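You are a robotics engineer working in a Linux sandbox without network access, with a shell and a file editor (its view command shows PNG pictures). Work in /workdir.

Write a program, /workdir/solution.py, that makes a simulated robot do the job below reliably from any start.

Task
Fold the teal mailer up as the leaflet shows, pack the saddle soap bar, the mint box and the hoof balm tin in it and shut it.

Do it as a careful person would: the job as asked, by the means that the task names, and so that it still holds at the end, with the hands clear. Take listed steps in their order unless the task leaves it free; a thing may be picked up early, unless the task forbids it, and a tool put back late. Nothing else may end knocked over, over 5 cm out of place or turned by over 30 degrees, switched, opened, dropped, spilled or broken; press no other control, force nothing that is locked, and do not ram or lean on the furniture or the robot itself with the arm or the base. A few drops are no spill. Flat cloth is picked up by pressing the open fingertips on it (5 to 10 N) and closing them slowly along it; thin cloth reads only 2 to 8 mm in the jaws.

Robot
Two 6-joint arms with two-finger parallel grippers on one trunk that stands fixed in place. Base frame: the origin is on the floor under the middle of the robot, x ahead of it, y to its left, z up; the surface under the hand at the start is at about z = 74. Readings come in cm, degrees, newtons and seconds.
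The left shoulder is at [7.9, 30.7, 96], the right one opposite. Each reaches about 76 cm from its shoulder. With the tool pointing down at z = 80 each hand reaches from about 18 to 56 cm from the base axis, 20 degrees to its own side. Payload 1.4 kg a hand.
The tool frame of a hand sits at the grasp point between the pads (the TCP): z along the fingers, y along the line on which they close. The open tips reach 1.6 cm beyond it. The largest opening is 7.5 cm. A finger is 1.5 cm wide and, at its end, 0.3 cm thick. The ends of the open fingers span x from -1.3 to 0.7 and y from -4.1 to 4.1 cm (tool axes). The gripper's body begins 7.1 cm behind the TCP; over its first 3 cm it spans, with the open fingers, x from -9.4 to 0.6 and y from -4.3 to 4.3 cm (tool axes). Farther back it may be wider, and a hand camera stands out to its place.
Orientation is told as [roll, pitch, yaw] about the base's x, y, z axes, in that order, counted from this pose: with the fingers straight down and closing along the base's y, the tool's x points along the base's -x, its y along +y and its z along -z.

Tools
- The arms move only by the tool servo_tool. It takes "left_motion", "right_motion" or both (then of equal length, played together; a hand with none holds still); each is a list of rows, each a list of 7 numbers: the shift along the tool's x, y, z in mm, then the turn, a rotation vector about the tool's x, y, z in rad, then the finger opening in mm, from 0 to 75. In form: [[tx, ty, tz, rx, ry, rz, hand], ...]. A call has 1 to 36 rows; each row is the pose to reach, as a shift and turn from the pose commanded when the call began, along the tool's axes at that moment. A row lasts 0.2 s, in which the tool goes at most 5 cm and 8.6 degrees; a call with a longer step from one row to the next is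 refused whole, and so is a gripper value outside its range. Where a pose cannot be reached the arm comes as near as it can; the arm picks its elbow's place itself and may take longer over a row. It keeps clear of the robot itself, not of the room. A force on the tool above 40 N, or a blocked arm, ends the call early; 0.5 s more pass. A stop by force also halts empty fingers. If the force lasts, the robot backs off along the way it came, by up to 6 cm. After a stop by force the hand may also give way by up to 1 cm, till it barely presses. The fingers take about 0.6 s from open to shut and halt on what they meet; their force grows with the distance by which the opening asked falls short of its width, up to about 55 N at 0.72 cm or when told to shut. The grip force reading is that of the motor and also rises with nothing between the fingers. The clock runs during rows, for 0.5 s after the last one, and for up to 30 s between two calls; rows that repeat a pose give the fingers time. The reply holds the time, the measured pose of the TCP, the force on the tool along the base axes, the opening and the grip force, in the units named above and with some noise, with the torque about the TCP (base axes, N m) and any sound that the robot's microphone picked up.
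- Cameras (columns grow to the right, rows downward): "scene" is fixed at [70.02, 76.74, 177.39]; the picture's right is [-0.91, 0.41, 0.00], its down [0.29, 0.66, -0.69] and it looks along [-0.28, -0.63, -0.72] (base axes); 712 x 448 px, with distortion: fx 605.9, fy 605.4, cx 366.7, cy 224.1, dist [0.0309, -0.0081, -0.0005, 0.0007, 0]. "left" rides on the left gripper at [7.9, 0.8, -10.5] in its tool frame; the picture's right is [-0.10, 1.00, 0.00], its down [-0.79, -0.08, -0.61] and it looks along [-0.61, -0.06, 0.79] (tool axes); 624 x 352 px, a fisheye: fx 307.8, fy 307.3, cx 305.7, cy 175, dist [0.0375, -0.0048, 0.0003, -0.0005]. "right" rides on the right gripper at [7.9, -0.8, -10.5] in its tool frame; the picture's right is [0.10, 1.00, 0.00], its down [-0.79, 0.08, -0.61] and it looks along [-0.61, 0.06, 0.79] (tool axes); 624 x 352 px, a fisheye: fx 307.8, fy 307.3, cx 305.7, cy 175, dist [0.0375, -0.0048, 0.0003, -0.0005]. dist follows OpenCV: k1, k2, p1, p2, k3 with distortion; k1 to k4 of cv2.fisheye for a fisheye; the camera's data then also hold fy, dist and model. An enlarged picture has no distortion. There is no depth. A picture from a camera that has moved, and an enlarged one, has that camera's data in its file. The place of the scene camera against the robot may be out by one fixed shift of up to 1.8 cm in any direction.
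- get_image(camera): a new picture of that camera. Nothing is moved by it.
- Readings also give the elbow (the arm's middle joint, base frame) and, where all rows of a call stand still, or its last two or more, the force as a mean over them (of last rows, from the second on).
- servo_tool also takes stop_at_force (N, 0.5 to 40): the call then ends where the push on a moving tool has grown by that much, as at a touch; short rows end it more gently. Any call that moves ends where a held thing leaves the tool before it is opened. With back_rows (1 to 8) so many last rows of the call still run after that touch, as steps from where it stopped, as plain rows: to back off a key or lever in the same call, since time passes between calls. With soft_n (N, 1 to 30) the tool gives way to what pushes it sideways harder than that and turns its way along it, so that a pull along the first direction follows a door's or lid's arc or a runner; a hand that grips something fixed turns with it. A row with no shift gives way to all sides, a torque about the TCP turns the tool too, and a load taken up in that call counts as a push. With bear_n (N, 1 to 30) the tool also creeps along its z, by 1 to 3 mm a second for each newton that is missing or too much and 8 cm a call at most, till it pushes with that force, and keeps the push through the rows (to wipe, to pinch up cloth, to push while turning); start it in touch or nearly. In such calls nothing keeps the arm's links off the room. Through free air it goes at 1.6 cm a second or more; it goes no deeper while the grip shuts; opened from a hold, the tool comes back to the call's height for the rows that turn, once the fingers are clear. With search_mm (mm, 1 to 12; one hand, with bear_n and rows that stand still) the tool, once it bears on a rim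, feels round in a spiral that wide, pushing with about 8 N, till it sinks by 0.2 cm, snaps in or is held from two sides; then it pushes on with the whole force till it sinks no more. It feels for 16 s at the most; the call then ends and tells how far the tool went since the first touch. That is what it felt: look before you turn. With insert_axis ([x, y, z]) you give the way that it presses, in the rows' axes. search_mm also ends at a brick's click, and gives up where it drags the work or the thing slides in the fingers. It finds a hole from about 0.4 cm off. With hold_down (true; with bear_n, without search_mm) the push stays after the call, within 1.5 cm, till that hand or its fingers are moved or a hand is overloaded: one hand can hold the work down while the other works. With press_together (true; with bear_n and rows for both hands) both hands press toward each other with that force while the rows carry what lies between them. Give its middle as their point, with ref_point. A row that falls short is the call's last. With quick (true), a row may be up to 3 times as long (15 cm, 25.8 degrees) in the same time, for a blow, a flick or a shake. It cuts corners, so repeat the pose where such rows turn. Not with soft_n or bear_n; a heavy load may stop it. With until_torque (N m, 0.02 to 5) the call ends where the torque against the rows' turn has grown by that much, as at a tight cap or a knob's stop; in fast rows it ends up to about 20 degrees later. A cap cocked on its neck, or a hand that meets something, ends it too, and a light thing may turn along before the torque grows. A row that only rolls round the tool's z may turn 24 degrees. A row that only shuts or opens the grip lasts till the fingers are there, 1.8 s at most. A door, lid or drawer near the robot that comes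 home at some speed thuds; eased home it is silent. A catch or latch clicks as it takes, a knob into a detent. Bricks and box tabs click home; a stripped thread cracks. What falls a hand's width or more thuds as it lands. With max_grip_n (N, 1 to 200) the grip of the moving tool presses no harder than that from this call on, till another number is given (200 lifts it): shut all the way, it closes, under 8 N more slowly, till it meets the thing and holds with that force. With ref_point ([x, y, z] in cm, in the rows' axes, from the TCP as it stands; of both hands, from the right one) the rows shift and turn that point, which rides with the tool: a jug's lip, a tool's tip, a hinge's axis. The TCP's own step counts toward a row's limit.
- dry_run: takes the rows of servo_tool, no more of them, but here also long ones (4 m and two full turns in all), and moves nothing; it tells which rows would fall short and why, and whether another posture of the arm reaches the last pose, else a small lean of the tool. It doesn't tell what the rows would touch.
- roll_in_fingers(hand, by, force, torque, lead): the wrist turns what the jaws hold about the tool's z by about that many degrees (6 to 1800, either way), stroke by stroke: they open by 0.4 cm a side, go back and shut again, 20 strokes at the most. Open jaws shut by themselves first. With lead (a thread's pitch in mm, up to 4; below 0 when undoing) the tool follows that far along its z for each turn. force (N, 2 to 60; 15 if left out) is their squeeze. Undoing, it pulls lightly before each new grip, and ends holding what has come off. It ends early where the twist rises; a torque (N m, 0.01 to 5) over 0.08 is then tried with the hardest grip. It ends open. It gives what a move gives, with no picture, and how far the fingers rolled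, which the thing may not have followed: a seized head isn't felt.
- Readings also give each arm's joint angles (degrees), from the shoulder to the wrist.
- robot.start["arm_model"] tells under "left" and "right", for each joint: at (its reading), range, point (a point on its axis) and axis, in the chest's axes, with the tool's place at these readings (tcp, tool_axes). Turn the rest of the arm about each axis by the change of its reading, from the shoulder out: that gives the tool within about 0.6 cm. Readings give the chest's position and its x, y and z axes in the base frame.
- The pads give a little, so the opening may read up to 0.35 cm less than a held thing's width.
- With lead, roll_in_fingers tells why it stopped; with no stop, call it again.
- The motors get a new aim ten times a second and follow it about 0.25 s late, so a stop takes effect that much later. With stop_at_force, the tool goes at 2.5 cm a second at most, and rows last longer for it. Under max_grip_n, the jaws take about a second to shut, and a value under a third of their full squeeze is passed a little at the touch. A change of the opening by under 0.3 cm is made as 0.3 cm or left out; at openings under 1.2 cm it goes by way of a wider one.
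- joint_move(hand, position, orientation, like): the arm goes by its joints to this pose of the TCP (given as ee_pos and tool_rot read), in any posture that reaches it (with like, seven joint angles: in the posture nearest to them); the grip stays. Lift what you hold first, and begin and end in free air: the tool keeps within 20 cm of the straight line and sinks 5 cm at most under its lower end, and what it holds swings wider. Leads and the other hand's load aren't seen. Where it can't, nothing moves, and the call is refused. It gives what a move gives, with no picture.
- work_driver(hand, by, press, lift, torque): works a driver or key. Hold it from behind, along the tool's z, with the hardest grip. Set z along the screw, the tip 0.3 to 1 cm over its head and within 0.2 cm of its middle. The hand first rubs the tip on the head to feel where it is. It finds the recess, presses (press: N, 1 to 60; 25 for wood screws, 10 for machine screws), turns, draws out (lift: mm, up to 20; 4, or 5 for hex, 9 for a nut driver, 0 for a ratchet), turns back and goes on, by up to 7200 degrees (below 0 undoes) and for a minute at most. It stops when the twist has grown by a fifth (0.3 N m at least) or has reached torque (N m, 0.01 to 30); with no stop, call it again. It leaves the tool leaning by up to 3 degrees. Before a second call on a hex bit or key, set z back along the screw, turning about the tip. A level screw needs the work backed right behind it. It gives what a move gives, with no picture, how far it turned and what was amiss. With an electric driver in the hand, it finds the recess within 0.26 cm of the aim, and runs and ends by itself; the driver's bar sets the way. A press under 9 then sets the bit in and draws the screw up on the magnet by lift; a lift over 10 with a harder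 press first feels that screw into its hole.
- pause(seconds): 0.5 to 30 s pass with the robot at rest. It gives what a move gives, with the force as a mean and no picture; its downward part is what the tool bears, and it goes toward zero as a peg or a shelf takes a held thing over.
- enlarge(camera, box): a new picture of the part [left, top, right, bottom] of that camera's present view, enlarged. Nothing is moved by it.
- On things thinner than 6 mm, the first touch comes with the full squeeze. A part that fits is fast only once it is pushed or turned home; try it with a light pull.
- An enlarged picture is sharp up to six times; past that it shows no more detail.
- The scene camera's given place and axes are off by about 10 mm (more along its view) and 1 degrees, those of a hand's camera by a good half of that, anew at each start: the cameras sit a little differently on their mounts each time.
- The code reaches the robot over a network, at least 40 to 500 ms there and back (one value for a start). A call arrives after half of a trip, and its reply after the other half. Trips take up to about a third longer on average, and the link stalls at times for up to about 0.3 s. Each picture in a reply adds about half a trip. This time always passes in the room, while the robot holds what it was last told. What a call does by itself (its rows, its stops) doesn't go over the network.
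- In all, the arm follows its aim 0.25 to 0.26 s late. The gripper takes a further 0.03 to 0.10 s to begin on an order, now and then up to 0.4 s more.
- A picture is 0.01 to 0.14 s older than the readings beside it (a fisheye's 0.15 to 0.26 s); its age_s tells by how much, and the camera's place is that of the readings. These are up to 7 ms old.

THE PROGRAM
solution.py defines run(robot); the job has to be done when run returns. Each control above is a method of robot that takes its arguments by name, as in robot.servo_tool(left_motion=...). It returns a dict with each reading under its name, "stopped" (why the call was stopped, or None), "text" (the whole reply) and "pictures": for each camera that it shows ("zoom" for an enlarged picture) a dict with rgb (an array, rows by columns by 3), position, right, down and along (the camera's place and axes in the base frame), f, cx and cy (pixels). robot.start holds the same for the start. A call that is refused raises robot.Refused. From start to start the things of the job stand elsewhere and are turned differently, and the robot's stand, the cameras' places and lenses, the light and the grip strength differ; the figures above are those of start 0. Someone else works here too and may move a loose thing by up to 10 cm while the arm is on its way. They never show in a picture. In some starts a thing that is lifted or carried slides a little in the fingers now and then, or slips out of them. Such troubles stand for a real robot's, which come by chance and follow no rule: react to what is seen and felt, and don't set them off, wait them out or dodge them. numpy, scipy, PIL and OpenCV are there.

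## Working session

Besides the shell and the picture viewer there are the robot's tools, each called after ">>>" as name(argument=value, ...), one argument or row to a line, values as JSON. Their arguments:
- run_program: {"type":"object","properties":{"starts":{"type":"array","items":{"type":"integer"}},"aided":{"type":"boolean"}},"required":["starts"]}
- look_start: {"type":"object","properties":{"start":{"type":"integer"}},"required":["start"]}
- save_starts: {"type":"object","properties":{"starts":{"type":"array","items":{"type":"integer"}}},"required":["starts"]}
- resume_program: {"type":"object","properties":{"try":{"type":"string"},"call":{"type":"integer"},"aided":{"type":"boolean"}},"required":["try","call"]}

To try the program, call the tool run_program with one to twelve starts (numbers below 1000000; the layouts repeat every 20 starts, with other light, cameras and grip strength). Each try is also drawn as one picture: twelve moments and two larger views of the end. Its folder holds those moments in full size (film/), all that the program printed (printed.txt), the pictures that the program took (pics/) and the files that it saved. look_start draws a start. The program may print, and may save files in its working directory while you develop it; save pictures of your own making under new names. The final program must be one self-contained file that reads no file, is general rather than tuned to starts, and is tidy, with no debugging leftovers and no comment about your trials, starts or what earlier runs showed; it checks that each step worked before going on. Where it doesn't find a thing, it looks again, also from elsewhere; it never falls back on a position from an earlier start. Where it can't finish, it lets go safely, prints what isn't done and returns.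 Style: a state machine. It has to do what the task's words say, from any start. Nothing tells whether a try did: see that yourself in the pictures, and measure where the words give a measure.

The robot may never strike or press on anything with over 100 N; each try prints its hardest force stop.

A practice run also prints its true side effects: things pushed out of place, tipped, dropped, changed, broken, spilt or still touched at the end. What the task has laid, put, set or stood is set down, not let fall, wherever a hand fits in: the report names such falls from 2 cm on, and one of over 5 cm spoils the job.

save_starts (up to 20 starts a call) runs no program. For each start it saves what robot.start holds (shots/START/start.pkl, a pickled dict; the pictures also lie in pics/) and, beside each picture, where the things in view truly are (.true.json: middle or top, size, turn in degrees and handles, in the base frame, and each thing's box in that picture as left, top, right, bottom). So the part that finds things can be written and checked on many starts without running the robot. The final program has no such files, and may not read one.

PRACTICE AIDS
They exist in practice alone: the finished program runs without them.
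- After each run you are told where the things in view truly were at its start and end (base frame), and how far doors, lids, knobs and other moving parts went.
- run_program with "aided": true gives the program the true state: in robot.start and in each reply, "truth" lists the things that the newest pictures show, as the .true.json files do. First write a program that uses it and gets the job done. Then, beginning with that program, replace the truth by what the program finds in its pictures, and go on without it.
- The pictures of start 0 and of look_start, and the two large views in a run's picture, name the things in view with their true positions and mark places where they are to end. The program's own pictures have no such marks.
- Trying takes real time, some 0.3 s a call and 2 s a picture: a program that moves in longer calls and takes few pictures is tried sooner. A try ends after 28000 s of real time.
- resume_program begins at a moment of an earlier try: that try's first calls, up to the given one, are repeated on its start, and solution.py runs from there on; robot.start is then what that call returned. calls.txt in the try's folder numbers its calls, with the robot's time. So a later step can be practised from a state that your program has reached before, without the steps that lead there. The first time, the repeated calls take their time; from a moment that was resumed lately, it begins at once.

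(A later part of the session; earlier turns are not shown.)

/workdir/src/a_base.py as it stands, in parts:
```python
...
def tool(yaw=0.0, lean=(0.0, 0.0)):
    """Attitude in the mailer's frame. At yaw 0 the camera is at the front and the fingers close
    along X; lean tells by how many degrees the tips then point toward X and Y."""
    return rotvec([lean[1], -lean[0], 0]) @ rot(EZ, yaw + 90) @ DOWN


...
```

```bash
cd /workdir; cat src/b_model.py; cat dev/hooks.py dev/f1.py dev/g4.py
```

```text
# ---------------------------------------------------------------- the mailer

CARD = 0.27
HALF_WIDTH, HALF_DEPTH, HEIGHT = 9.33, 5.15, 6.3
EAR_HINGE, EAR_END = 8.99, 13.58
WING_HINGE, WING_END = 8.21, 13.5
FRONT_END, LID_HINGE, TUCK_HINGE, TUCK_END = 11.39, 11.44, 21.48, 27.12
TOP_HINGE, INNER_HINGE, INNER_END = 15.63, 16.3, 22.23

Panel = namedtuple('Panel', 'parent pivot axis outline')


def mailer_panels():
    """The blank's panels, parents first, with their outlines as they lie flat."""
    panels = {}

    def add(name, parent, pivot, axis, outline):
        panels[name] = Panel(parent, vec(*pivot, CARD / 2), vec(*axis, 0), np.array(outline, float))

    def both(half):
        return half + [(-x, y) for x, y in half[::-1]]

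    add('base', None, (0, 0), (1, 0), both([(HALF_WIDTH, -HALF_DEPTH), (HALF_WIDTH, HALF_DEPTH)]))
    add('front', 'base', (0, -HALF_DEPTH), (-1, 0),
        both([(0.3, -10.34), (0.8, -10.6), (1.12, -FRONT_END), (EAR_HINGE, -FRONT_END), (EAR_HINGE, -HALF_DEPTH)]))
    add('back', 'base', (0, HALF_DEPTH), (1, 0), both([(EAR_HINGE, HALF_DEPTH), (EAR_HINGE, LID_HINGE)]))
    add('lid', 'back', (0, LID_HINGE), (1, 0), both([(WING_HINGE, LID_HINGE), (WING_HINGE, TUCK_HINGE)]))
    add('tuck', 'lid', (0, TUCK_HINGE), (1, 0),
        both([(7.68, TUCK_HINGE), (7.68, 24.9), (7.52, 25.75), (7.0, 26.52), (6.28, 26.98), (5.5, TUCK_END)]))
    ear = [(EAR_HINGE, 5.5), (13.2, 5.5), (EAR_END, 5.88), (EAR_END, 9.62), (11.15, 11.04), (EAR_HINGE, 11.18)]
    flaps = [
        ('front ear', 'front', EAR_HINGE, [(x, -y) for x, y in ear[::-1]]),
        ('back ear', 'back', EAR_HINGE, ear),
        ('wing', 'lid', WING_HINGE, [(WING_HINGE, 11.78), (9.43, 12.02), (10.68, 12.72), (11.78, 13.7),
                                     (12.8, 14.95), (WING_END, 16), (WING_END, 18.8), (WING_HINGE, 20.78)]),
        ('outer', 'base', HALF_WIDTH, [(HALF_WIDTH, -HALF_DEPTH), (9.8, -5.28), (TOP_HINGE, -5.28),
                                       (TOP_HINGE, 5.28), (9.8, 5.28), (HALF_WIDTH, HALF_DEPTH)]),
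        ('top', '{} outer', TOP_HINGE, [(TOP_HINGE, -4.86), (INNER_HINGE, -4.83),
                                        (INNER_HINGE, 4.83), (TOP_HINGE, 4.86)]),
        ('inner', '{} top', INNER_HINGE, [(INNER_HINGE, -4.83), (INNER_END, -4.5),
                                          (INNER_END, 4.5), (INNER_HINGE, 4.83)])]
    for hand, side in SIDE.items():
        for name, parent, hinge, outline in flaps:
            add(f'{hand} {name}', parent.format(hand), (side * hinge, 0), (0, -side),
                [(side * x, y) for x, y in outline[::side]])
    return panels


PANELS = mailer_panels()
NAMES = list(PANELS)
CHART_SCALE, CHART_HALF = 40, 30


def panel_chart():
    """A raster of the flat blank that holds each panel's number, and -1 beside the card."""
    chart = np.full((2 * CHART_HALF * CHART_SCALE,) * 2, -1, np.int16)
    for number, panel in reversed(list(enumerate(PANELS.values()))):
        cv2.fillPoly(chart, [np.round((panel.outline + CHART_HALF) * CHART_SCALE).astype(np.int32)], number)
    return chart


CHART = panel_chart()


def panel_at(points):
    cell = np.clip((points[..., :2] + CHART_HALF) * CHART_SCALE + 0.5, 0, len(CHART) - 1).astype(int)
    return CHART[cell[..., 1], cell[..., 0]]


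def rim_samples(step=0.45):
    """Points on both faces along all panels' rims: panel number, place on the flat blank, direction."""
    rows = []
    for number, panel in enumerate(PANELS.values()):
        for a, b in zip(panel.outline, np.roll(panel.outline, -1, 0)):
            count = int(np.linalg.norm(b - a) / step)
            rows += [(number, *(a + (b - a) * (i + 0.5) / count), z, *unit(b - a), 0)
                     for i in range(count) for z in (0, CARD)]
    rows = np.array(rows)
    rows = rows[(np.abs(rows[:, 1]) < INNER_END - 0.1) | (np.abs(rows[:, 2]) > 1.3)]      # the tabs are white
    return rows[:, 0].astype(int), rows[:, 1:4], rows[:, 4:]


RIM_PANEL, RIM_POINT, RIM_DIRECTION = rim_samples()


class Mailer:
    """The mailer's place on the table (x, y, yaw) and the angle of each crease."""

    def __init__(self, values):
        self.values = {**dict.fromkeys(NAMES[1:], 0.0), **values}
        self.R, self.origin = rot(EZ, self['yaw']), vec(self['x'], self['y'], TABLE)
        frames = {}
        for name, panel in PANELS.items():
            R, t = frames.get(panel.parent, (self.R, self.origin))
            fold = rot(panel.axis, self[name]) if panel.parent else np.eye(3)
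            frames[name] = R @ fold, t + R @ (panel.pivot - fold @ panel.pivot)
        self.turns, self.shifts = (np.array(part) for part in zip(*frames.values()))

    def __getitem__(self, key):
        return self.values[key]

    def but(self, changes):
        return Mailer({**self.values, **changes})

    def world(self, point):
        return self.origin + np.asarray(point, float) @ self.R.T

    def local(self, point):
        return (point - self.origin) @ self.R

    def place(self, numbers, points):
        """Where points of the flat blank, each on its panel, now are in the room."""
        return np.einsum('...ij,...j->...i', self.turns[numbers], points) + self.shifts[numbers]

    def cast(self, eye, rays):
        """For each ray: the distance to the card, and whether it meets a teal face there and not a cut edge."""
        eyes = np.einsum('pi,pij->pj', eye - self.shifts, self.turns)[:, None]
        rays = np.einsum('ni,pij->pnj', rays, self.turns)
        faces = (vec(0, CARD)[:, None, None] - eyes[..., 2]) / (rays[..., 2] + 1e-9)
        near, far = faces.min(0), faces.max(0)
        first, second = (panel_at(eyes + rays * t[..., None]) for t in (near, far))
        own = np.arange(len(NAMES))[:, None]
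        distance = np.where(first == own, near, np.where(second == own, far, np.inf))
        distance[near <= 0] = np.inf
        hit, column = distance.argmin(0), np.arange(rays.shape[1])
        distance = distance[hit, column]
        return distance, np.isfinite(distance) & (first[hit, column] >= 0)


# ---------------------------------------------------------------- pictures

class View:
    """A hand camera's picture with the camera's pose and the joint readings that go with it."""

    def __init__(self, hand, picture, q, lead, pose):
        self.hand, self.q, self.lead = hand, q, lead
        self.eye, self.axes = pose
        self.focal, self.centre = vec(picture['f'], picture['fy']), vec(picture['cx'], picture['cy'])
        self.lens = np.r_[np.asarray(picture['dist'])[::-1], 1]
        self.rgb = np.asarray(picture['rgb'])
        colour = self.rgb.astype(np.float32)
        red, green, blue = np.moveaxis(colour, -1, 0)
        bright = colour.mean(-1)
        self.teal = ((green + blue) / 2 - red) / (bright + 20)
        grey = (np.ptp(cv2.blur(colour, (3, 3)), axis=-1) < 0.2 * bright + 8) & (bright < 130)
        robot = cv2.morphologyEx(grey.astype(np.uint8), cv2.MORPH_OPEN, np.ones((5, 5), np.uint8))
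        self.hidden = cv2.dilate(robot, np.ones((7, 7), np.uint8)).astype(np.float32)

    def project(self, points, pose=None):
        eye, axes = pose or (self.eye, self.axes)
        p = (points - eye) @ axes
        off = np.linalg.norm(p[..., :2], axis=-1, keepdims=True) + 1e-9
        angle = np.minimum(np.arctan2(off, p[..., 2:]), 1.6)
        return self.centre + self.focal * p[..., :2] / off * angle * np.polyval(self.lens, angle ** 2)

    def rays(self, pixels):
        p = (pixels - self.centre) / self.focal
        off = angle = np.linalg.norm(p, axis=-1, keepdims=True) + 1e-9
        for _ in range(5):
            angle = off / np.polyval(self.lens, np.minimum(angle, 1.6) ** 2)
        return np.concatenate([p / off * np.sin(angle), np.cos(angle)], -1) @ self.axes.T


def sample(image, pixels, outside=np.nan):
    pixels = np.ascontiguousarray(pixels, np.float32)
    return cv2.remap(image, pixels, None, cv2.INTER_LINEAR, borderMode=cv2.BORDER_CONSTANT, borderValue=outside)


Edges = namedtuple('Edges', 'index target normal offset found')


def match_edges(view, mailer, reach, chosen=None):
    """Where the teal ends in the picture, within reach pixels of each rim point that should show it."""
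    index = np.arange(len(RIM_PANEL)) if chosen is None else np.flatnonzero(chosen)
    points = mailer.place(RIM_PANEL[index], RIM_POINT[index])
    pixels = view.project(points)
    along = view.project(mailer.place(RIM_PANEL[index], RIM_POINT[index] + 0.1 * RIM_DIRECTION[index])) - pixels
    normal = unit(along)[:, ::-1] * [1, -1]
    sides = np.concatenate([pixels - 0.7 * normal, pixels + 0.7 * normal])
    distance, teal = (part.reshape(2, -1) for part in mailer.cast(view.eye, view.rays(sides)))
    keep = (teal[0] != teal[1]) & (distance.min(0) > np.linalg.norm(points - view.eye, axis=1) - 0.6)
    keep &= (sample(view.hidden, pixels[None], 1)[0] < 0.5) & (np.linalg.norm(along, axis=1) > 0.2)
    index, pixels, normal = index[keep], pixels[keep], (normal * np.where(teal[:1].T, 1, -1))[keep]
    if not len(index):
        return Edges(index, pixels, normal, np.zeros(0), np.zeros(0, bool))
    steps = np.arange(-reach - 2.5, reach + 2.6, 0.5)
    profile = np.nan_to_num(sample(view.teal, pixels[:, None] + normal[:, None] * steps[:, None]))
    drop = profile[:, :-4] - profile[:, 4:]
    score = np.where(profile[:, :-10] > 0.2, drop[:, 3:-3], 0) * (1 - 0.3 * np.abs(steps[5:-5]) / reach)
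    best, row = score.argmax(1), np.arange(len(index))
    before, peak, after = (drop[row, best + k] for k in (2, 3, 4))
    offset = steps[5:-5][best] + 0.25 * np.clip((before - after) / np.minimum(before - 2 * peak + after, -1e-6), -2, 2)
    return Edges(index, pixels + normal * offset[:, None], normal, offset, score[row, best] > 0.1)


def edge_errors(view, mailer, edges, pose=None):
    pixels = view.project(mailer.place(RIM_PANEL[edges.index], RIM_POINT[edges.index]), pose)
    return ((pixels - edges.target) * edges.normal).sum(1)[edges.found]


def robust_step(errors, x, spread, scale):
    """Two reweighted Gauss-Newton steps on errors(x), with x held near 0 by its spread; also x's information."""
    for _ in range(2):
        error = errors(x)
        jacobian = np.stack([(errors(x + step) - error) / 0.01 for step in 0.01 * np.eye(len(x))], 1)
        weighted = jacobian.T / (1 + (error / scale) ** 2) / (4 * scale) ** 2
        information = weighted @ jacobian
        x = x - np.linalg.solve(information + np.diag(spread ** -2.0), weighted @ error + x / spread ** 2)
    return x, information


def nudged(pose, x):
    return pose[0] + x[:3], rotvec(x[3:]) @ pose[1]


def fit_camera(view, mailer):
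    """Moves the view's camera till the mailer fits its picture; gives the count of edge points that agree."""
    start, x = (view.eye, view.axes), np.zeros(6)
    for reach in (36, 28, 20, 14, 9, 5, 3, 2):
        edges = match_edges(view, mailer, reach)
        x, view.information = robust_step(lambda y: edge_errors(view, mailer, edges, nudged(start, y)),
                                          x, vec(2, 2, 2, 5, 5, 5), max(reach / 4, 0.6))
        view.eye, view.axes = nudged(start, x)
    agree = (np.abs(edge_errors(view, mailer, edges)) < 1.2).sum()
    return agree if agree > 0.7 * len(edges.index) else 0


MAP_X, MAP_Y = np.arange(0, 90, 0.5), np.arange(-75, 75, 0.5)
MAP_POINTS = np.stack([*np.meshgrid(MAP_X, MAP_Y), np.full((len(MAP_Y), len(MAP_X)), TABLE)], -1)


def search_blank(views):
    """The flat blank's rough place, by sliding its shape over the pictures as laid on the table."""
    evidence = 0
    for view in views:
        pixels = view.project(MAP_POINTS)
        evidence = evidence + np.clip(5 * sample(view.teal, pixels, 0), -1, 1) * (sample(view.hidden, pixels, 1) < 0.5)
    evidence = np.pad(evidence.astype(np.float32), 60)
    grid = np.stack([*np.meshgrid(*[np.arange(-60, 61) * 0.5] * 2), np.zeros((121, 121))], -1)
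    results = []
    for yaw in range(-180, 180, 4):
        shape = (panel_at(grid @ rot(EZ, yaw)) >= 0).astype(np.float32)
        scores = cv2.matchTemplate(evidence, 2 * shape - cv2.dilate(shape, np.ones((13, 13))), cv2.TM_CCORR)
        _, score, _, (column, row) = cv2.minMaxLoc(scores)
        results.append((score / shape.sum(), MAP_X[column], MAP_Y[row], yaw))
    score, x, y, yaw = max(results)
    return Mailer({'x': x, 'y': y, 'yaw': yaw}) if score > 0.3 else None


def calibrate(arms, views, mailer):
    """Fits both arms' errors and the blank's place to views whose cameras were fitted to that blank.
    Gives the blank and each view's misfit; the views' cameras are moved along with the blank."""
    whiten = [np.linalg.cholesky(np.linalg.inv(np.linalg.inv(view.information + 1e-3 * np.eye(6))
                                               + np.diag(vec(0.05, 0.05, 0.05, 0.12, 0.12, 0.12) ** 2))).T
              for view in views]
    seen = [(mailer.local(view.eye), mailer.R.T @ view.axes) for view in views]

    def misfits(x):
        for arm, errors in zip(arms.values(), x[3:].reshape(2, -1)):
            arm.errors = Arm.PRIOR + errors * Arm.SPREAD
        origin, R, rows = vec(x[0], x[1], TABLE), rot(EZ, x[2]), []
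        for view, (eye, axes), weight in zip(views, seen, whiten):
            arm = arms[view.hand]
            view.eye, view.axes = origin + R @ eye, R @ axes
            eye, axes = arm.camera(view.q + arm.deviation(view.q, view.lead))
            rows.append(weight @ np.r_[eye - view.eye, logrot(axes @ view.axes.T)])
        return np.array(rows)

    first = np.r_[mailer['x'], mailer['y'], mailer['yaw'],
                  np.ravel([(arm.errors - Arm.PRIOR) / Arm.SPREAD for arm in arms.values()])]
    x = least_squares(lambda y: np.r_[misfits(y).ravel(), y[3:]], first, method='lm', ftol=1e-4).x
    return mailer.but({'x': x[0], 'y': x[1], 'yaw': x[2]}), np.sqrt((misfits(x) ** 2).mean(1))




# ================================================================ development hooks
import sys, pickle, base64, time, traceback, zlib
np.set_printoptions(precision=2, suppress=True, linewidth=170)
SHORT={'front wall':'front','back wall':'back','lid':'lid','tuck flap':'tuck'}
for _h in HANDS:
    SHORT.update({f'{_h} front ear':f'{_h} front ear',f'{_h} back ear':f'{_h} back ear',f'{_h} lid wing':f'{_h} wing',f'{_h} outer wall':f'{_h} outer',f'{_h} wall top':f'{_h} top',f'{_h} inner wall':f'{_h} inner'})
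def abbr(n): return ''.join(w[0] for w in n.split()) if ' ' in n else n
class Spy:
    """Counts calls and keeps the newest truth."""
    def __init__(s,robot,n=0):
        s.robot=robot; s.n=n; s.start=robot.start; s.Refused=robot.Refused; s.truth={}; s.take(robot.start); s.time=robot.start.get('time',0); s.scene=robot.start['pictures'].get('scene')
    def take(s,r):
        s.new={t['name']:t for t in r.get('truth',[]) or []}; s.truth.update(s.new); s.time=r.get('time',getattr(s,'__dict__').get('time',0))
    def __getattr__(s,name):
        def call(**kw):
            r=getattr(s.robot,name)(**kw); s.n+=1
            if r.get('pictures'): s.take(r)
            s.time=r.get('time',s.time)
            extra=[l for l in r['text'].splitlines() if any(w in l.lower() for w in ('sound','click','heard','thud','short','could not','left the'))]
            if r.get('stopped') or extra: print('   !',s.n,r.get('stopped'),[e[:200] for e in extra])
            return r
        return call
    def mailer(s):
        m=s.truth['teal mailer']; v={'x':m['centre'][0],'y':m['centre'][1],'yaw':m['yaw']}
        v.update({SHORT[n[12:]]:t['now'] for n,t in s.truth.items() if n[12:] in SHORT and 'now' in t})
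        return Mailer(v)
    def snap(s,tag='',at=(0,3,4),half=17):
        c=s.scene; d=s.mailer().world(at)-c['position']; z=d@c['along']; u=c['cx']+c['f']*(d@c['right'])/z; v=c['cy']+c['f']*(d@c['down'])/z; r=half*c['f']/z
        s.enlarge(camera='scene',box=[int(b) for b in (max(0,u-r*1.5),max(0,v-r),min(712,u+r*1.5),min(448,v+r))])
        m=s.mailer(); seen={SHORT.get(n[12:]) for n in s.new}
        print(f"#{s.n} t{s.time:.0f} {tag} M({m['x']},{m['y']},{m['yaw']:.0f}) tilt{s.truth['teal mailer'].get('tilt')}",' '.join(f"{abbr(k)}{'=' if k in seen else '~'}{m[k]:.0f}" for k in NAMES[1:] if abs(m[k])>0.6),'?',','.join(abbr(k) for k in ('front','back','lid','tuck') if k not in seen))
        return m
def save(name,rig,**more):
    spy=rig.robot; rig.robot=None; reply=rig.reply; rig.reply={k:v for k,v in reply.items() if k!='pictures'}
    scene={k:v for k,v in spy.scene.items() if k!='rgb'}
    open(f'ck_{name}.pkl','wb').write(pickle.dumps(dict(n=spy.n,hands={h:a.__dict__|{'pose':tuple(a.pose)} for h,a in rig.hands.items()},reply=rig.reply,sounds=rig.sounds,scene=scene,truth=spy.truth,more=more)))
    rig.robot=spy; rig.reply=reply; print('saved',name,'call',spy.n)
def restore(robot):
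    d=pickle.loads(zlib.decompress(base64.b64decode(CHECKPOINT))); rig=Rig.__new__(Rig); rig.robot=Spy(robot,d['n']); rig.robot.scene=d['scene']; rig.robot.truth=d['truth']
    rig.reply=d['reply']; rig.sounds=d['sounds']; rig.hands={}
    for h,a in d['hands'].items():
        rig.hands[h]=Hand.__new__(Hand); rig.hands[h].__dict__.update(a); rig.hands[h].pose=Pose(*a['pose'])
    return rig,d['more']
def report(rig,m,hand,tag=''):
    p=rig.at(hand); w=rig.hands[hand].pose
    print(f"  {tag} {hand[0]} tip={m.local(p.tip)} e={(p.tip-w.tip)@m.R} dR={(logrot(p.R@w.R.T)@m.R).round(0)} g={p.gap}")
def keep_view(rig,hand,tag):
    v=rig.view(hand); m=rig.robot.mailer()
    pickle.dump(dict(hand=hand,picture=dict(rgb=v.rgb,f=v.focal[0],fy=v.focal[1],cx=v.centre[0],cy=v.centre[1],dist=v.lens[:-1][::-1]),q=v.q,lead=v.lead,pose=(v.eye,v.axes),truth=m.values),open(f'view_{rig.robot.n:03d}_{tag}.pkl','wb'))
    return v
def logged(body):
    def run(robot):
        out=sys.stdout; sys.stdout=open('log.txt','w',buffering=1)
        try: body(robot)
        except Exception: print(traceback.format_exc()[-900:])
        finally: sys.stdout=out
    return run
def P(m,tip,R,gap=0.,push=(0,0,0),at=TIP):
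    R=m.R@R; return Pose(m.world(tip)-R@(np.array(at,float)-TIP),R,gap,m.R@np.array(push,float),np.array(at,float))
VIEWS=[((12,-4,16),0,(0,0)),((5,0,8),0,(-30,0)),((10,3,10),60,(0,0)),((8,0,8),80,(-40,0)),((6,-5,9),45,(-18,18)),((6,6,10),0,(0,25)),((3,-2,8),-45,(0,5)),((8,-11,8),0,(0,30)),((16,0,7),20,(10,0))]
def mir(s,tip,yaw,lean): return (s*tip[0],tip[1],tip[2]),tool(s*yaw,(s*lean[0],lean[1]))
def standby(m,h): return P(m,*mir(SIDE[h],(25,-6,18),0,(0,0)))
def calibration(rig,m):
    rig.move({h:[standby(m,h)] for h in HANDS}); V=[]
    for h in HANDS:
        for v in VIEWS:
            rig.move({h:[P(m,*mir(SIDE[h],*v),gap=7.5)]},speed=3,turn=6,rest=5); V.append(rig.view(h))
        rig.move({h:[standby(m,h)]},speed=3,turn=6)
    n=[fit_camera(v,m) for v in V]; print(np.array(n)); V=[v for v,k in zip(V,n) if k>40]
    m,mis=calibrate(rig.hands,V,m); print(m['x'],m['y'],m['yaw'],mis)
    for h in HANDS: print(rig.hands[h].errors)
    rig.wait(1)
    for h,a in rig.hands.items(): a.pose=a.measured(rig.reply)._replace(gap=a.pose.gap); a.q=a.joints(a.pose)[0]
    return m
class X:
    """experiment context: the mailer is followed by truth plus the calibration's offset"""
    def __init__(s,robot):
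        s.rig,more=restore(robot); s.spy=s.rig.robot; s.m=Mailer(more['m']); t=s.spy.mailer()
        s.off=more.get('off') or {k:s.m[k]-t[k] for k in ('x','y','yaw')}
    def snap(s,tag='',**kw):
        t=s.spy.snap(tag,**kw); s.m=t.but({k:t[k]+s.off[k] for k in s.off}); return s.m
    def P(s,*a,**k): return P(s.m,*a,**k)
    def go(s,left=None,right=None,**kw): s.rig.move({h:p for h,p in (('left',left),('right',right)) if p is not None},**kw)
    def rep(s,h,tag=''): report(s.rig,s.m,h,tag)
    def tip(s,h):
        p=s.rig.at(h); return s.m.local(p.tip+p.R@(s.rig.hands[h].pose.at-TIP))
    def save(s,name): save(name,s.rig,m=s.m.values,off=s.off)
    def press(s,h,xy,R,gap=0,n=20,above=6):
        p=lambda z,f=0:s.P((*xy,z),R,gap,(0,0,-f))
        s.go(**{h:[p(above)]}); s.go(**{h:[p(1.2),p(.4),p(.4,n)]},speed=1.2,rest=1)
    def lift(s,h,up=6):
        p=s.rig.hands[h].pose._replace(push=np.zeros(3)); s.go(**{h:[p,p._replace(tip=p.tip+up*EZ)]})
def tipzoom(x,h,half=30):
    a=x.rig.hands[h]; p=a.seat[1].T@(a.pose.at-a.seat[0]); off=np.hypot(*p[:2]); u,v=vec(306,175)+308*p[:2]/off*np.arctan2(off,p[2])
    x.spy.enlarge(camera=h,box=[int(u-half*1.5),int(v-half),int(u+half*1.5),int(v+half)])
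@logged
def run(robot):
    x=X(robot); sn=lambda t:x.snap(t,at=(0,3,4),half=19)
    x.lift('left',5); x.press('left',(-18.8,0),tool(-90,(30,0)),6.5,18,5)
    r=7.3
    def w(a,X_=7,load=1,back=0,rest=41):
        R=tool(0,(-np.interp(a,[70,160],[80,55]),0)); n=vec(0,-sind(a),cosd(a)); e=vec(0,cosd(a),sind(a)); off=.135+.6*sind(a)+.3*abs(cosd(a))+back
        F=load*.162*np.radians(np.clip(a-rest,0,6.5+.41*a))/r*100
        return x.P(vec(X_,5.15,.135)+r*e-off*n,R,0,F*(n-.4*e*(a<110)))
    x.go(right=[w(41,17,0,1.5)],rest=1); x.go(right=[w(41,7,0,1.5)],speed=1.2); sn('behind'); a0=41
    for a1 in (70,100,130,150):
        x.go(right=[w(a) for a in np.arange(a0+5,a1+1,5)]+[w(a1)],speed=.8,rest=4); print(x.tip('right')); sn(f'push {a1}'); a0=a1
    x.go(right=[w(a,load=0) for a in range(145,64,-8)],speed=1.2,rest=2); sn('rest')
    x.go(right=[w(a,rest=80) for a in range(73,159,5)],speed=1,rest=4); sn('158')
    x.go(right=[w(a,load=0) for a in range(150,69,-8)]+[w(70,17,0)],speed=1.2,rest=2); sn('rest'); 
    x.go(right=[x.P((17,-6,14),tool(0,(-25,10)),7.5)],rest=5); keep_view(x.rig,'right','back'); keep_view(x.rig,'left','back'); x.snap(); x.save('back')
```

>>> resume_program(
  try="023_start7",
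  call=69,
  aided=true,
)

```text
start 7: the program ran to its end; ended at 189 s after 24 calls; force stops 0; side effects: prize box left inner is still touched; picture: runs/024_start7/film.png
truly, at the start (base frame, cm): teal mailer middle [38.3, -1.0, 74.1], turned -90.0 degrees; saddle soap bar middle [64.7, 21.2, 74.9], turned -48.0 degrees; teal mailer inside top [38.7, -1.0, 74.3], turned -90.0 degrees; mint box middle [52.5, 30.1, 74.8], turned 78.0 degrees; hoof balm tin middle [36.5, -51.7, 74.9], turned 162.0 degrees; teal mailer right front ear middle [30.0, -12.2, 74.1], turned to -0.0 degrees (shut 90.0, open 0.0); teal mailer right outer wall middle [38.2, -13.5, 74.1], turned to -0.0 degrees (shut 90.0, open 0.0); teal mailer right wall top middle [38.2, -17.0, 74.1], turned to -0.0 degrees (shut 90.0, open 0.0); teal mailer left front ear middle [30.2, 10.3, 74.1], turned to -0.0 degrees (shut 90.0, open 0.0); teal mailer front wall middle [30.0, -1.0, 74.1], turned to 0.0 degrees (shut 90.0, open 0.0); teal mailer right inner wall middle [38.2, -20.4, 74.1], turned to -0.0 degrees (shut 90.0, open 0.0); teal mailer left outer wall middle [38.3, 11.5, 74.1], turned to -0.0 degrees (shut 90.0, open 0.0); teal mailer left wall top middle [38.3, 15.0, 74.1], turned to -0.0 degrees (shut 90.0, open 0.0); teal mailer left inner wall middle [38.4, 18.4, 74.1], turned to -0.0 degrees (shut 90.0, open 0.0); teal mailer right back ear middle [46.4, -12.3, 74.1], turned to 0.0 degrees (shut 90.0, open 0.0); teal mailer left back ear middle [46.5, 10.2, 74.1], turned to 0.0 degrees (shut 90.0, open 0.0)
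truly, at the end (base frame, cm): teal mailer middle [36.7, -1.1, 74.2], turned -98.0 degrees; saddle soap bar middle [64.7, 21.2, 74.9], turned -48.0 degrees; teal mailer inside top [37.1, -1.1, 74.3], turned -98.0 degrees; mint box middle [52.5, 30.1, 74.8], turned 78.0 degrees; hoof balm tin middle [36.5, -51.7, 74.9], turned 162.0 degrees; teal mailer left inner wall middle [39.4, 18.1, 74.1], turned to 0.3 degrees (shut 90.0, open 0.0); teal mailer left wall top middle [38.9, 14.8, 74.1], turned to -0.3 degrees (shut 90.0, open 0.0); teal mailer left outer wall middle [38.4, 11.3, 74.2], turned to 0.0 degrees (shut 90.0, open 0.0); teal mailer left back ear middle [43.9, 9.3, 77.1], turned to -1.5 degrees (shut 90.0, open 0.0); teal mailer left front ear middle [30.2, 11.2, 74.2], turned to 0.7 degrees (shut 90.0, open 0.0); teal mailer left lid wing middle [44.9, 8.4, 85.3], turned to 0.0 degrees (shut 90.0, open 0.0); teal mailer right lid wing middle [41.4, -12.2, 85.4], turned to 15.4 degrees (shut 90.0, open 0.0); teal mailer right front ear middle [27.1, -11.1, 74.2], turned to 0.0 degrees (shut 90.0, open 0.0); teal mailer right wall top middle [34.6, -16.9, 74.2], turned to 0.1 degrees (shut 90.0, open 0.0); teal mailer right inner wall middle [34.1, -20.3, 74.2], turned to 0.1 degrees (shut 90.0, open 0.0); teal mailer right outer wall middle [35.0, -13.4, 74.2], turned to -0.0 degrees (shut 90.0, open 0.0)
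truly, parts that move: teal mailer right front ear turns from 90 (shut) to 0 (open) degrees: -0 at the start, -0 to -0 on the way, 0 at the end; teal mailer right outer wall turns from 90 (shut) to 0 (open) degrees: -0 at the start, -0 to -0 on the way, -0 at the end; teal mailer right wall top turns from 90 (shut) to 0 (open) degrees: -0 at the start, -0 to 0.1 on the way, 0.1 at the end; teal mailer left front ear turns from 90 (shut) to 0 (open) degrees: -0 at the start, -0 to 0.7 on the way, 0.7 at the end; teal mailer front wall turns from 90 (shut) to 0 (open) degrees: 0 at the start, 0 to 0 on the way, 0 at the end; teal mailer right inner wall turns from 90 (shut) to 0 (open) degrees: -0 at the start, -0 to 0.1 on the way, 0.1 at the end; teal mailer left outer wall turns from 90 (shut) to 0 (open) degrees: -0 at the start, -0 to 0.7 on the way, 0 at the end; teal mailer left wall top turns from 90 (shut) to 0 (open) degrees: -0 at the start, -0.3 to 0.8 on the way, -0.3 at the end
```

```bash
cd /workdir; d=$(ls -d runs/* | tail -1); echo $d; cat $d/log.txt; ls $d $d/pics; cat dev/montage.py dev/dry.py
```

```text
runs/024_start7
#75 t154 behind M(37.5,-1.1,-96) tilt0 back=41 tuck=-1 rw=16 ? front
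[6.9  8.44 6.11]
#77 t157 push 70 M(37.4,-1.0,-96) tilt2 back=69 tuck=-1 lo=1 rw=16 ? front
[7.21 4.85 6.53]
#79 t160 push 100 M(36.9,-1.0,-97) tilt2 back=97 tuck~-1 lt=1 li=1 rw=16 ? front,tuck
[7.14 0.88 5.8 ]
#81 t164 push 130 M(36.7,-1.1,-98) tilt0 back=132 lid=1 tuck~-1 lt~1 rw=15 ? front,tuck
[6.99 0.07 5.  ]
#83 t167 push 150 M(36.7,-1.1,-98) tilt0 back=140 lid=6 tuck~-1 lbe=-8 lt~1 rbe=-8 rw=15 ? front,tuck
#85 t171 rest M(36.7,-1.1,-98) tilt0 back=77 lid=1 tuck=-1 lfe=1 lbe=-1 lt~1 rbe=-1 rw=15 ? front
#87 t177 158 M(36.7,-1.1,-98) tilt0 back=143 lid=9 tuck~-1 lfe~1 lbe=-12 lt~1 rbe=-12 rw=15 ? front,tuck
#89 t183 rest M(36.7,-1.1,-98) tilt0 back~143 lid=1 tuck~-1 lfe=1 lbe=-2 lt~1 rbe=-2 rw=15 ? front,back,tuck
#93 t187  M(36.7,-1.1,-98) tilt0 back~143 lid~1 tuck~-1 lfe=1 lbe=-2 rbe~-2 rw=15 ? front,back,lid,tuck
saved back call 93
runs/024_start7:
calls.txt
ck_back.pkl
film
film.png
log.txt
pics
printed.txt
solution.py
view_091_back.pkl
view_092_back.pkl

runs/024_start7/pics:
093_zoom.json
093_zoom.png
101_zoom.json
101_zoom.png
103_zoom.json
103_zoom.png
106_zoom.json
106_zoom.png
108_zoom.json
108_zoom.png
110_zoom.json
110_zoom.png
113_zoom.json
113_zoom.png
115_zoom.json
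115_zoom.png
118_zoom.json
118_zoom.png
120_right.json
120_right.png
121_left.json
121_left.png
122_zoom.json
122_zoom.png
import sys, cv2, numpy as np
def montage(files, out, cols=2, scale=1.0, labels=None):
    ims=[cv2.imread(f) if isinstance(f,str) else f for f in files]
    h=max(i.shape[0] for i in ims); w=max(i.shape[1] for i in ims)
    rows=(len(ims)+cols-1)//cols
    M=np.zeros((rows*h,cols*w,3),np.uint8)
    for k,i in enumerate(ims):
        r,c=divmod(k,cols)
        M[r*h:r*h+i.shape[0],c*w:c*w+i.shape[1]]=i
        lab=labels[k] if labels else (files[k][-30:] if isinstance(files[k],str) else str(k))
        cv2.putText(M,lab,(c*w+4,r*h+16),0,0.5,(0,0,0),3); cv2.putText(M,lab,(c*w+4,r*h+16),0,0.5,(255,255,255),1)
    if scale!=1: M=cv2.resize(M,None,fx=scale,fy=scale,interpolation=cv2.INTER_AREA if scale<1 else cv2.INTER_CUBIC)
    cv2.imwrite(out,M)
if __name__=='__main__':
    montage(sys.argv[4:],sys.argv[1],int(sys.argv[2]),float(sys.argv[3]))
"""Runs solution.py on an ideal robot and reports reach margins and clearances."""
import sys,os,pickle,numpy as np
from scipy.spatial import cKDTree
os.makedirs('/tmp/dry',exist_ok=True); os.chdir('/tmp/dry')
G={'__name__':'sol'}; exec(compile(open('/workdir/solution.py').read(),'solution.py','exec'),G); globals().update({k:v for k,v in G.items() if not k.startswith('__')})
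def hand_cloud(gap,side):
    P=[]
    for d in (0,.7,1.5,2.5,3.5,4.5,5.5,6.5,7.5,8.7):
        xf=np.interp(d,[0,2,4,6,7.5,8.7],[-.9,-1.6,-2.8,-5.3,-8.5,-9.4])
        for x in np.linspace(xf,.6,2+int((.6-xf)/1.2)):
            for s in (-1,1):
                for t in (0,.3+.22*d): P.append((x,s*(gap/2+t),1.6-d,0,0 if d<3 else 1))
    for d in (8.7,10.2,11.7):
        for x in np.linspace(-9.4,.6,7):
            for y in np.linspace(-4.3,4.3,7): P.append((x,y,1.6-d,0,2))
    for d in (14,16,18,20): P.append((-4.4,0,1.6-d,3.1,3))
    for t in np.linspace(0,1,6): P.append((-1.5+9.4*t,-.8*side*t,-13.5+3*t,.6+1.2*(t==1),4))
    return np.array(P)
PART=['tip','finger','body','motor','camera','wrist','arm']
def cloud(side,q,gap):
    c=forward(side,q); H=hand_cloud(gap,side); P=[np.c_[c.tcp+H[:,:3]@c.R.T,H[:,3:]]]; _,sh,el,kn,wr,_=c.origins
    P.append([(*wr,4,5),(*kn,4,5),(*(wr+kn)/2,4,5)]); P.append([(*(el+(kn-el)*t),3.8,6) for t in np.linspace(0,1,8)])
    return np.concatenate(P)
def card_cloud(m,names):
    g=np.stack([*np.meshgrid(np.arange(-23,23,.4),np.arange(-12,28,.4))],-1).reshape(-1,2); n=panel_at(g); k=np.isin(n,[NAMES.index(a) for a in names]); g=np.c_[g[k],np.full(k.sum(),CARD/2)]
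    return m.place(n[k],g),n[k]
class Fake:
    class Refused(Exception): pass
    def __init__(s,start,state=None):
        s.start=start; s.t=0; s.n=state['n'] if state else 0; s.m=None; s.all=False
        s.aim={h:(state['hands'][h]['aim'] if state else forward(SIDE[h],read_joints(start,h))[:2]) for h in HANDS}; s.gap={h:(state['hands'][h]['pose'][2] if state else 7.5) for h in HANDS}
    def reply(s):
        r={'time':s.t,'stopped':None,'text':'','pictures':{}}
        for h in HANDS:
            q=inverse(SIDE[h],*s.aim[h])[0]; r[h+'_joint angles']=np.insert(q,2,0); r[h+'_finger_gap']=s.gap[h]
        return r
    def servo_tool(s,**k):
        s.n+=1; a0=dict(s.aim); rows={h:k[h+'_motion'] for h in HANDS if h+'_motion' in k}; n=len(next(iter(rows.values()))); s.t+=n*.2+.7
        for i in range(n):
            for h in rows:
                r=np.array(rows[h][i]); s.aim[h]=(a0[h][0]+a0[h][1]@r[:3]/10,a0[h][1]@rotvec(np.degrees(r[3:6]))); s.gap[h]=r[6]/10
        return s.reply()
    def pause(s,seconds): s.n+=1; s.t+=seconds; return s.reply()
    def enlarge(s,**k): s.n+=1; return s.reply()
play0=Rig.play; CARDS={'m':None,'names':[]}; G['CARDS']=CARDS
def play(rig,steps,**o):
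    W={}; n=len(next(iter(steps.values())))
    def low(k,v,i,what):
        if k not in W or v<W[k][0]: W[k]=(v,i,what)
    card=card_cloud(CARDS['m'],CARDS['names']) if CARDS['m'] is not None and CARDS['names'] else None
    tree=card and cKDTree(card[0])
    for i in range(n):
        C={}
        for h,a in rig.hands.items():
            p=steps[h][i] if h in steps else a.pose; q,mg=a.joints(p); C[h]=c=cloud(a.side,q,p.gap)
            if h not in steps: continue
            low('reach',mg,i,f'{h[0]} {q.round(0)}')
            k=c[:,4]>0; z=c[k,2]-c[k,3]-TABLE; low('table',z.min(),i,h[0]+PART[int(c[k,4][z.argmin()])])
            k=c[:,4]<6; d=np.linalg.norm(np.maximum(np.abs(c[k,:3]-vec(0,0,88.5))-vec(13,41,3.5),0),axis=1)-c[k,3]; low('platform',d.min(),i,h[0]+PART[int(c[k,4][d.argmin()])])
            if card:
                k=c[:,4]>0; d,j=tree.query(c[k,:3]); d=d-c[k,3]-CARD/2; low('card',d.min(),i,f'{h[0]}{PART[int(c[k,4][d.argmin()])]}/{NAMES[card[1][j[d.argmin()]]]}')
        a,b=C['left'],C['right']; d=np.linalg.norm(a[:,None,:3]-b[None,:,:3],axis=-1)-a[:,None,3]-b[None,:,3]; u,v=np.unravel_index(d.argmin(),d.shape); low('hands',d.min(),i,PART[int(a[u,4])]+'/'+PART[int(b[v,4])])
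    lim={'reach':8,'table':.25,'platform':1.5,'hands':2.5,'card':.4}
    bad=[f'{k} {v:.1f}@{i}/{n} {w}' for k,(v,i,w) in W.items() if v<lim[k]]
    if bad:
        f=sys._getframe(1)
        while f.f_code.co_name in ('move','go','play'): f=f.f_back
        print(f'{f.f_code.co_name}:{f.f_lineno}','; '.join(bad),file=sys.stderr)
    return play0(rig,steps,**o)
Rig.play=play
if __name__=='__main__':
    import zlib,base64
    st=pickle.load(open('/workdir/shots/7/start.pkl','rb')); ck=G.get('CHECKPOINT'); state=ck and pickle.loads(zlib.decompress(base64.b64decode(ck)))
    G['DRY']=True; X.tip=lambda s,h:s.m.local(s.rig.hands[h].pose.tip+s.rig.hands[h].pose.R@(s.rig.hands[h].pose.at-TIP)); G['keep_view']=lambda *a:None
    f=Fake(st,state); G['run'](f); log=open('log.txt').read()
    print('time',round(f.t)); print(log[-700:] if 'Error' in log else log.splitlines()[-2] if 'Setback' in log else 'ok')
```

```bash
cd /workdir; d=runs/024_start7; python3 dev/montage.py view/a.png 3 0.62 $d/pics/{101,103,106,108,110,113,115,118,122}_zoom.png; python3 dev/montage.py view/b.png 2 1 $d/pics/120_right.png $d/pics/121_left.png
```

```text
(no output)
```

View /workdir/view/a.png

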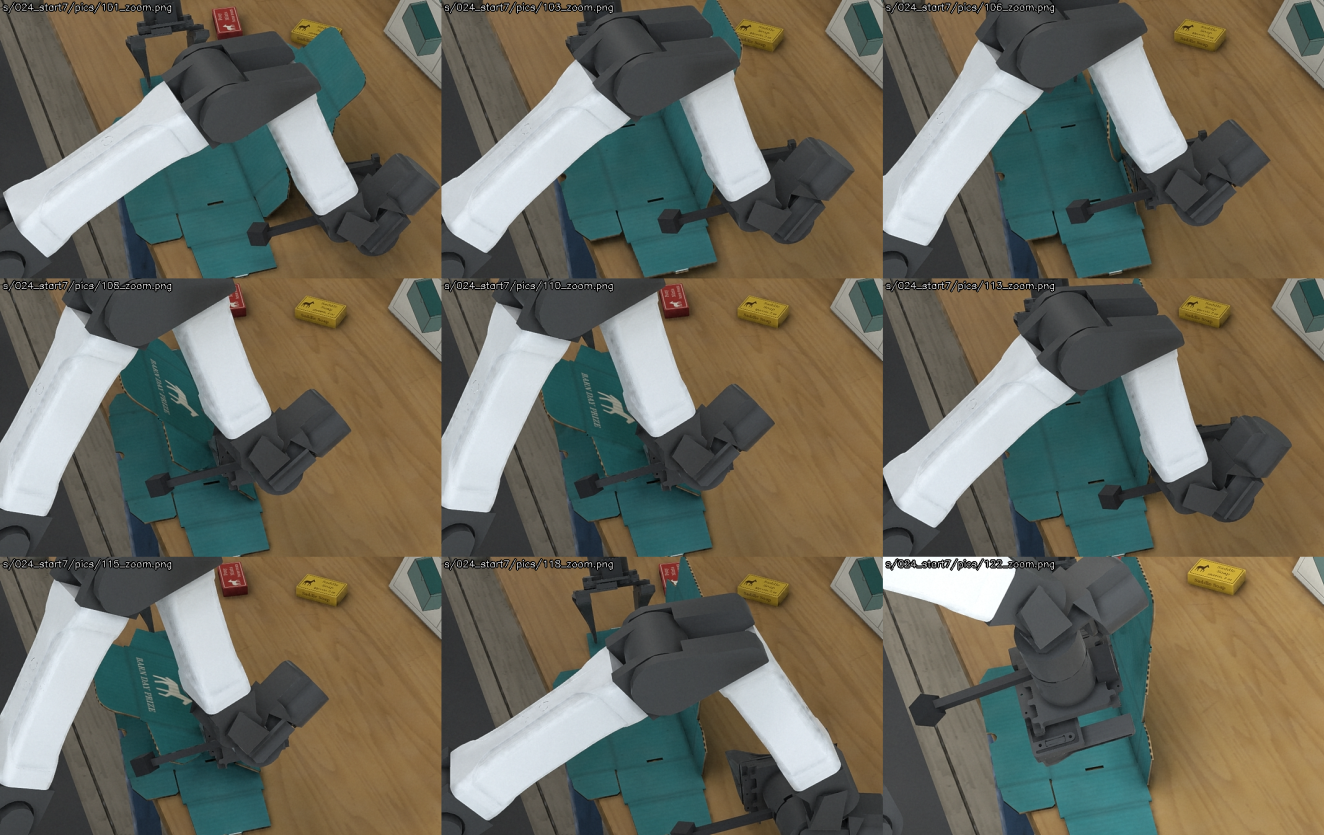

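View /workdir/view/b.png

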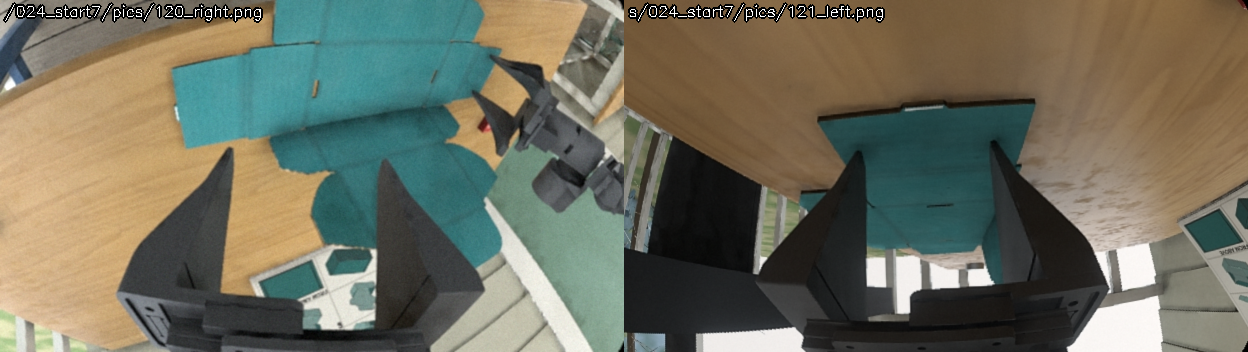

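```bash
cd /workdir
cat dev/g2.py dev/g3.py dev/build.py; grep -n "drag" -A12 dev/e9.py | head -40
```

```text
@logged
def run(robot):
    x=X(robot); x.press('left',(-1,1),tool(-90,(30,0)),6,22); x.snap()
    Y=17.4; E=13.5; H=8.21; L=E-H; at=(0,-3.75,1.6); R=tool(0,(-8,10)); N=6; zc=.2
    p=lambda X_,z,f=(0,0,0):x.P((X_,Y,z),R,7.5,f,at)
    arc=lambda a,n=N:p(H+L*cosd(a),zc+L*sind(a),-n*vec(cosd(a),0,sind(a))+min(a/20,1)*.7*(n>0)*vec(-sind(a),0,cosd(a)))
    sn=lambda t:x.snap(t,at=(8,14,2),half=11)
    x.go(right=[p(E+.8,5)]); x.go(right=[p(E+.8,1),p(E+.8,zc),p(E+.8,zc,(0,0,-3))],speed=.6,rest=2); zc=x.tip('right')[2]; print('down',x.tip('right'))
    x.go(right=[p(E,zc,(-2,0,-3)),p(E,zc,(-N-2,0,-3))],speed=.3,rest=2); print('push',x.tip('right'))
    x.go(right=[arc(a) for a in range(0,41,4)],speed=.4,rest=2); print(x.tip('right')); sn('40'); tipzoom(x,'right',45)
    x.go(right=[arc(40,0),p(E+1.5,4)],speed=1,rest=2); sn('rest'); x.save('wing')
    R=tool(0,(-30,10)); q=lambda X_,z,f=(0,0,0):x.P((X_,Y,z),R,0,f)
    x.go(right=[q(17,5),q(15,.7)]); x.go(right=[q(12,.7),q(9.5,2.5),q(8.6,3.5)],speed=.7,rest=4); sn('90')
    x.go(right=[q(12,3),q(15,1.5),q(16,7)],speed=1,rest=1); sn('rest')
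    R=tool(0,(0,10))
    for z in (2.2,1.3,.3):
        x.go(right=[q(10.7,6),q(11.3,z),q(11.3,z,(0,0,-1.5))],speed=.8,rest=4); sn(f'back {z}')
        x.go(right=[q(11.3,6.5)],speed=1,rest=1); sn('rest')
@logged
def run(robot):
    x=X(robot); sn=lambda t:x.snap(t,at=(2,9,4),half=19); at=(0,-3.75,1.6)
    x.lift('left',2); x.press('left',(-4,-2),tool(-90,(30,0)),6,14,2.5)
    R=tool(0,(-70,0)); q=lambda X_,z,f=(0,0,0),y=13.3:x.P((X_,y,z),R,7.5,f,at)
    x.go(right=[x.P((18,14,6),tool(0,(-35,5)),7.5),q(15,4)]); x.go(right=[q(14,.5),q(14,.3,(0,0,-1))],speed=1,rest=2); print(x.tip('right'))
    x.go(right=[q(6.8,.3,(-1,0,-1))],speed=.6,rest=2); print(x.tip('right')); sn('under')
    r=13.3-5.15; a0=0
    for a1 in (20,45,70,97):
        W=[]
        for a in np.arange(a0+3,a1+1,3):
            R=rot(EX,a*.5)@tool(0,(-70-min(a/30,1)*5,0)); F=.162*np.radians(6.5+.41*a)/.08
            W.append(q(6.8,.3+r*sind(a),F*vec(0,-sind(a),cosd(a)),y=5.15+r*cosd(a)))
        x.go(right=W,speed=.8,rest=3); print(x.tip('right')); sn(f'lift {a1}'); a0=a1
    W=[]
    for a in np.arange(94,45,-6):
        R=rot(EX,a*.5)@tool(0,(-75,0)); W.append(q(6.8,.3+r*sind(a),y=5.15+r*cosd(a)))
    x.go(right=W+[q(17,7.5,y=11)],speed=1.2,rest=2); sn('rest'); x.save('up')
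"""build.py [experiment.py [checkpoint.pkl]] -> solution.py (no argument: the final program)"""
import sys,glob,base64,zlib,pickle
s=''.join(open(f).read() for f in sorted(glob.glob('/workdir/src/*.py')))
if len(sys.argv)>1:
    s+=open('/workdir/dev/hooks.py').read()
    if len(sys.argv)>2:
        b=open(sys.argv[2],'rb').read(); s+=f"CHECKPOINT={base64.b64encode(zlib.compress(b))!r}\n"; print('resume at call',pickle.loads(b)['n'])
    else: s+='CHECKPOINT=None\n'
    s+=''.join(open(f).read() for f in sys.argv[1].split(','))
open('/workdir/solution.py','w').write(s); compile(s,'solution.py','exec')
5:    def drag(d,yaw=0):
6-        R=tool(0,(0,15)); S={'left':-1,'right':1}
7-        g.go(**{h:[M(h,[12*S[h],0,5],R,0)] for h in H},v=2.5,w=4.5,hold=2)
8-        g.go(**{h:[M(h,[12*S[h],0,.3],R),M(h,[12*S[h],0,.3],R,0,[0,0,-5])] for h in H},v=1,hold=1)
9-        Z=rot([0,0,1],yaw); W={}
10-        for h in H:
11-            a=np.array([12*S[h],0,.3]); b=Z@a+[*d,0]; f=unit(b-a)*2.5+[0,0,-5]
12-            W[h]=[M(h,a,R,0,f),M(h,b,Z@R,0,f),M(h,b,Z@R,0,[0,0,-3])]
13:        g.go(**W,v=.6,hold=2); [M.rep(h,'dragged') for h in H]
14:        g.go(**{h:[M(h,M.tip(h),Z@R),M(h,M.tip(h)+[0,0,6],Z@R)] for h in H},v=1.5); look('drag')
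15:    drag((0,3))
16-    RL=tool(-45,(25,-10)); HP=[0,2.5,.3]
17-    hold=lambda F=(0,0),n=16:M('left',HP,RL,0,[*F,-n])
18-    g.go(left=[M('left',[0,2.5,6],RL,0)],right=[M('right',[14,-8,5],tool(90),0)],v=2.5,w=4.5,hold=2)
19-    g.go(left=[M('left',HP,RL),hold()],v=1,hold=2); M.rep('left','press')
20-    R=tool(90); g.off['right']=np.array([0,np.sign(R[1,1])*.3,1.6])
21-    P=lambda y,z,F=None,X=2.5:M('right',[X,y,z],R,0,F)
22-    g.go(right=[P(-6.5,4,X=19),P(-6.5,.05,X=19),P(-4.7,.05,X=19)],v=1,hold=2)
23-    for f in (1,2,3,4,6):
24-        g.go(right=[P(-4.7,.05,[0,f,-1],X=19)],hold=4); M.rep('right',f'yaw {f}')
25-        if M.tip('right')[1]>-4: break
26-    g.go(right=[P(-6,.1,X=19),P(-7,4,X=19)],v=1); look('yawed')
27-    ex=-11.39; hy=-5.15; L=6.24; N=9
--
48:    drag((7,-2),-35)
```

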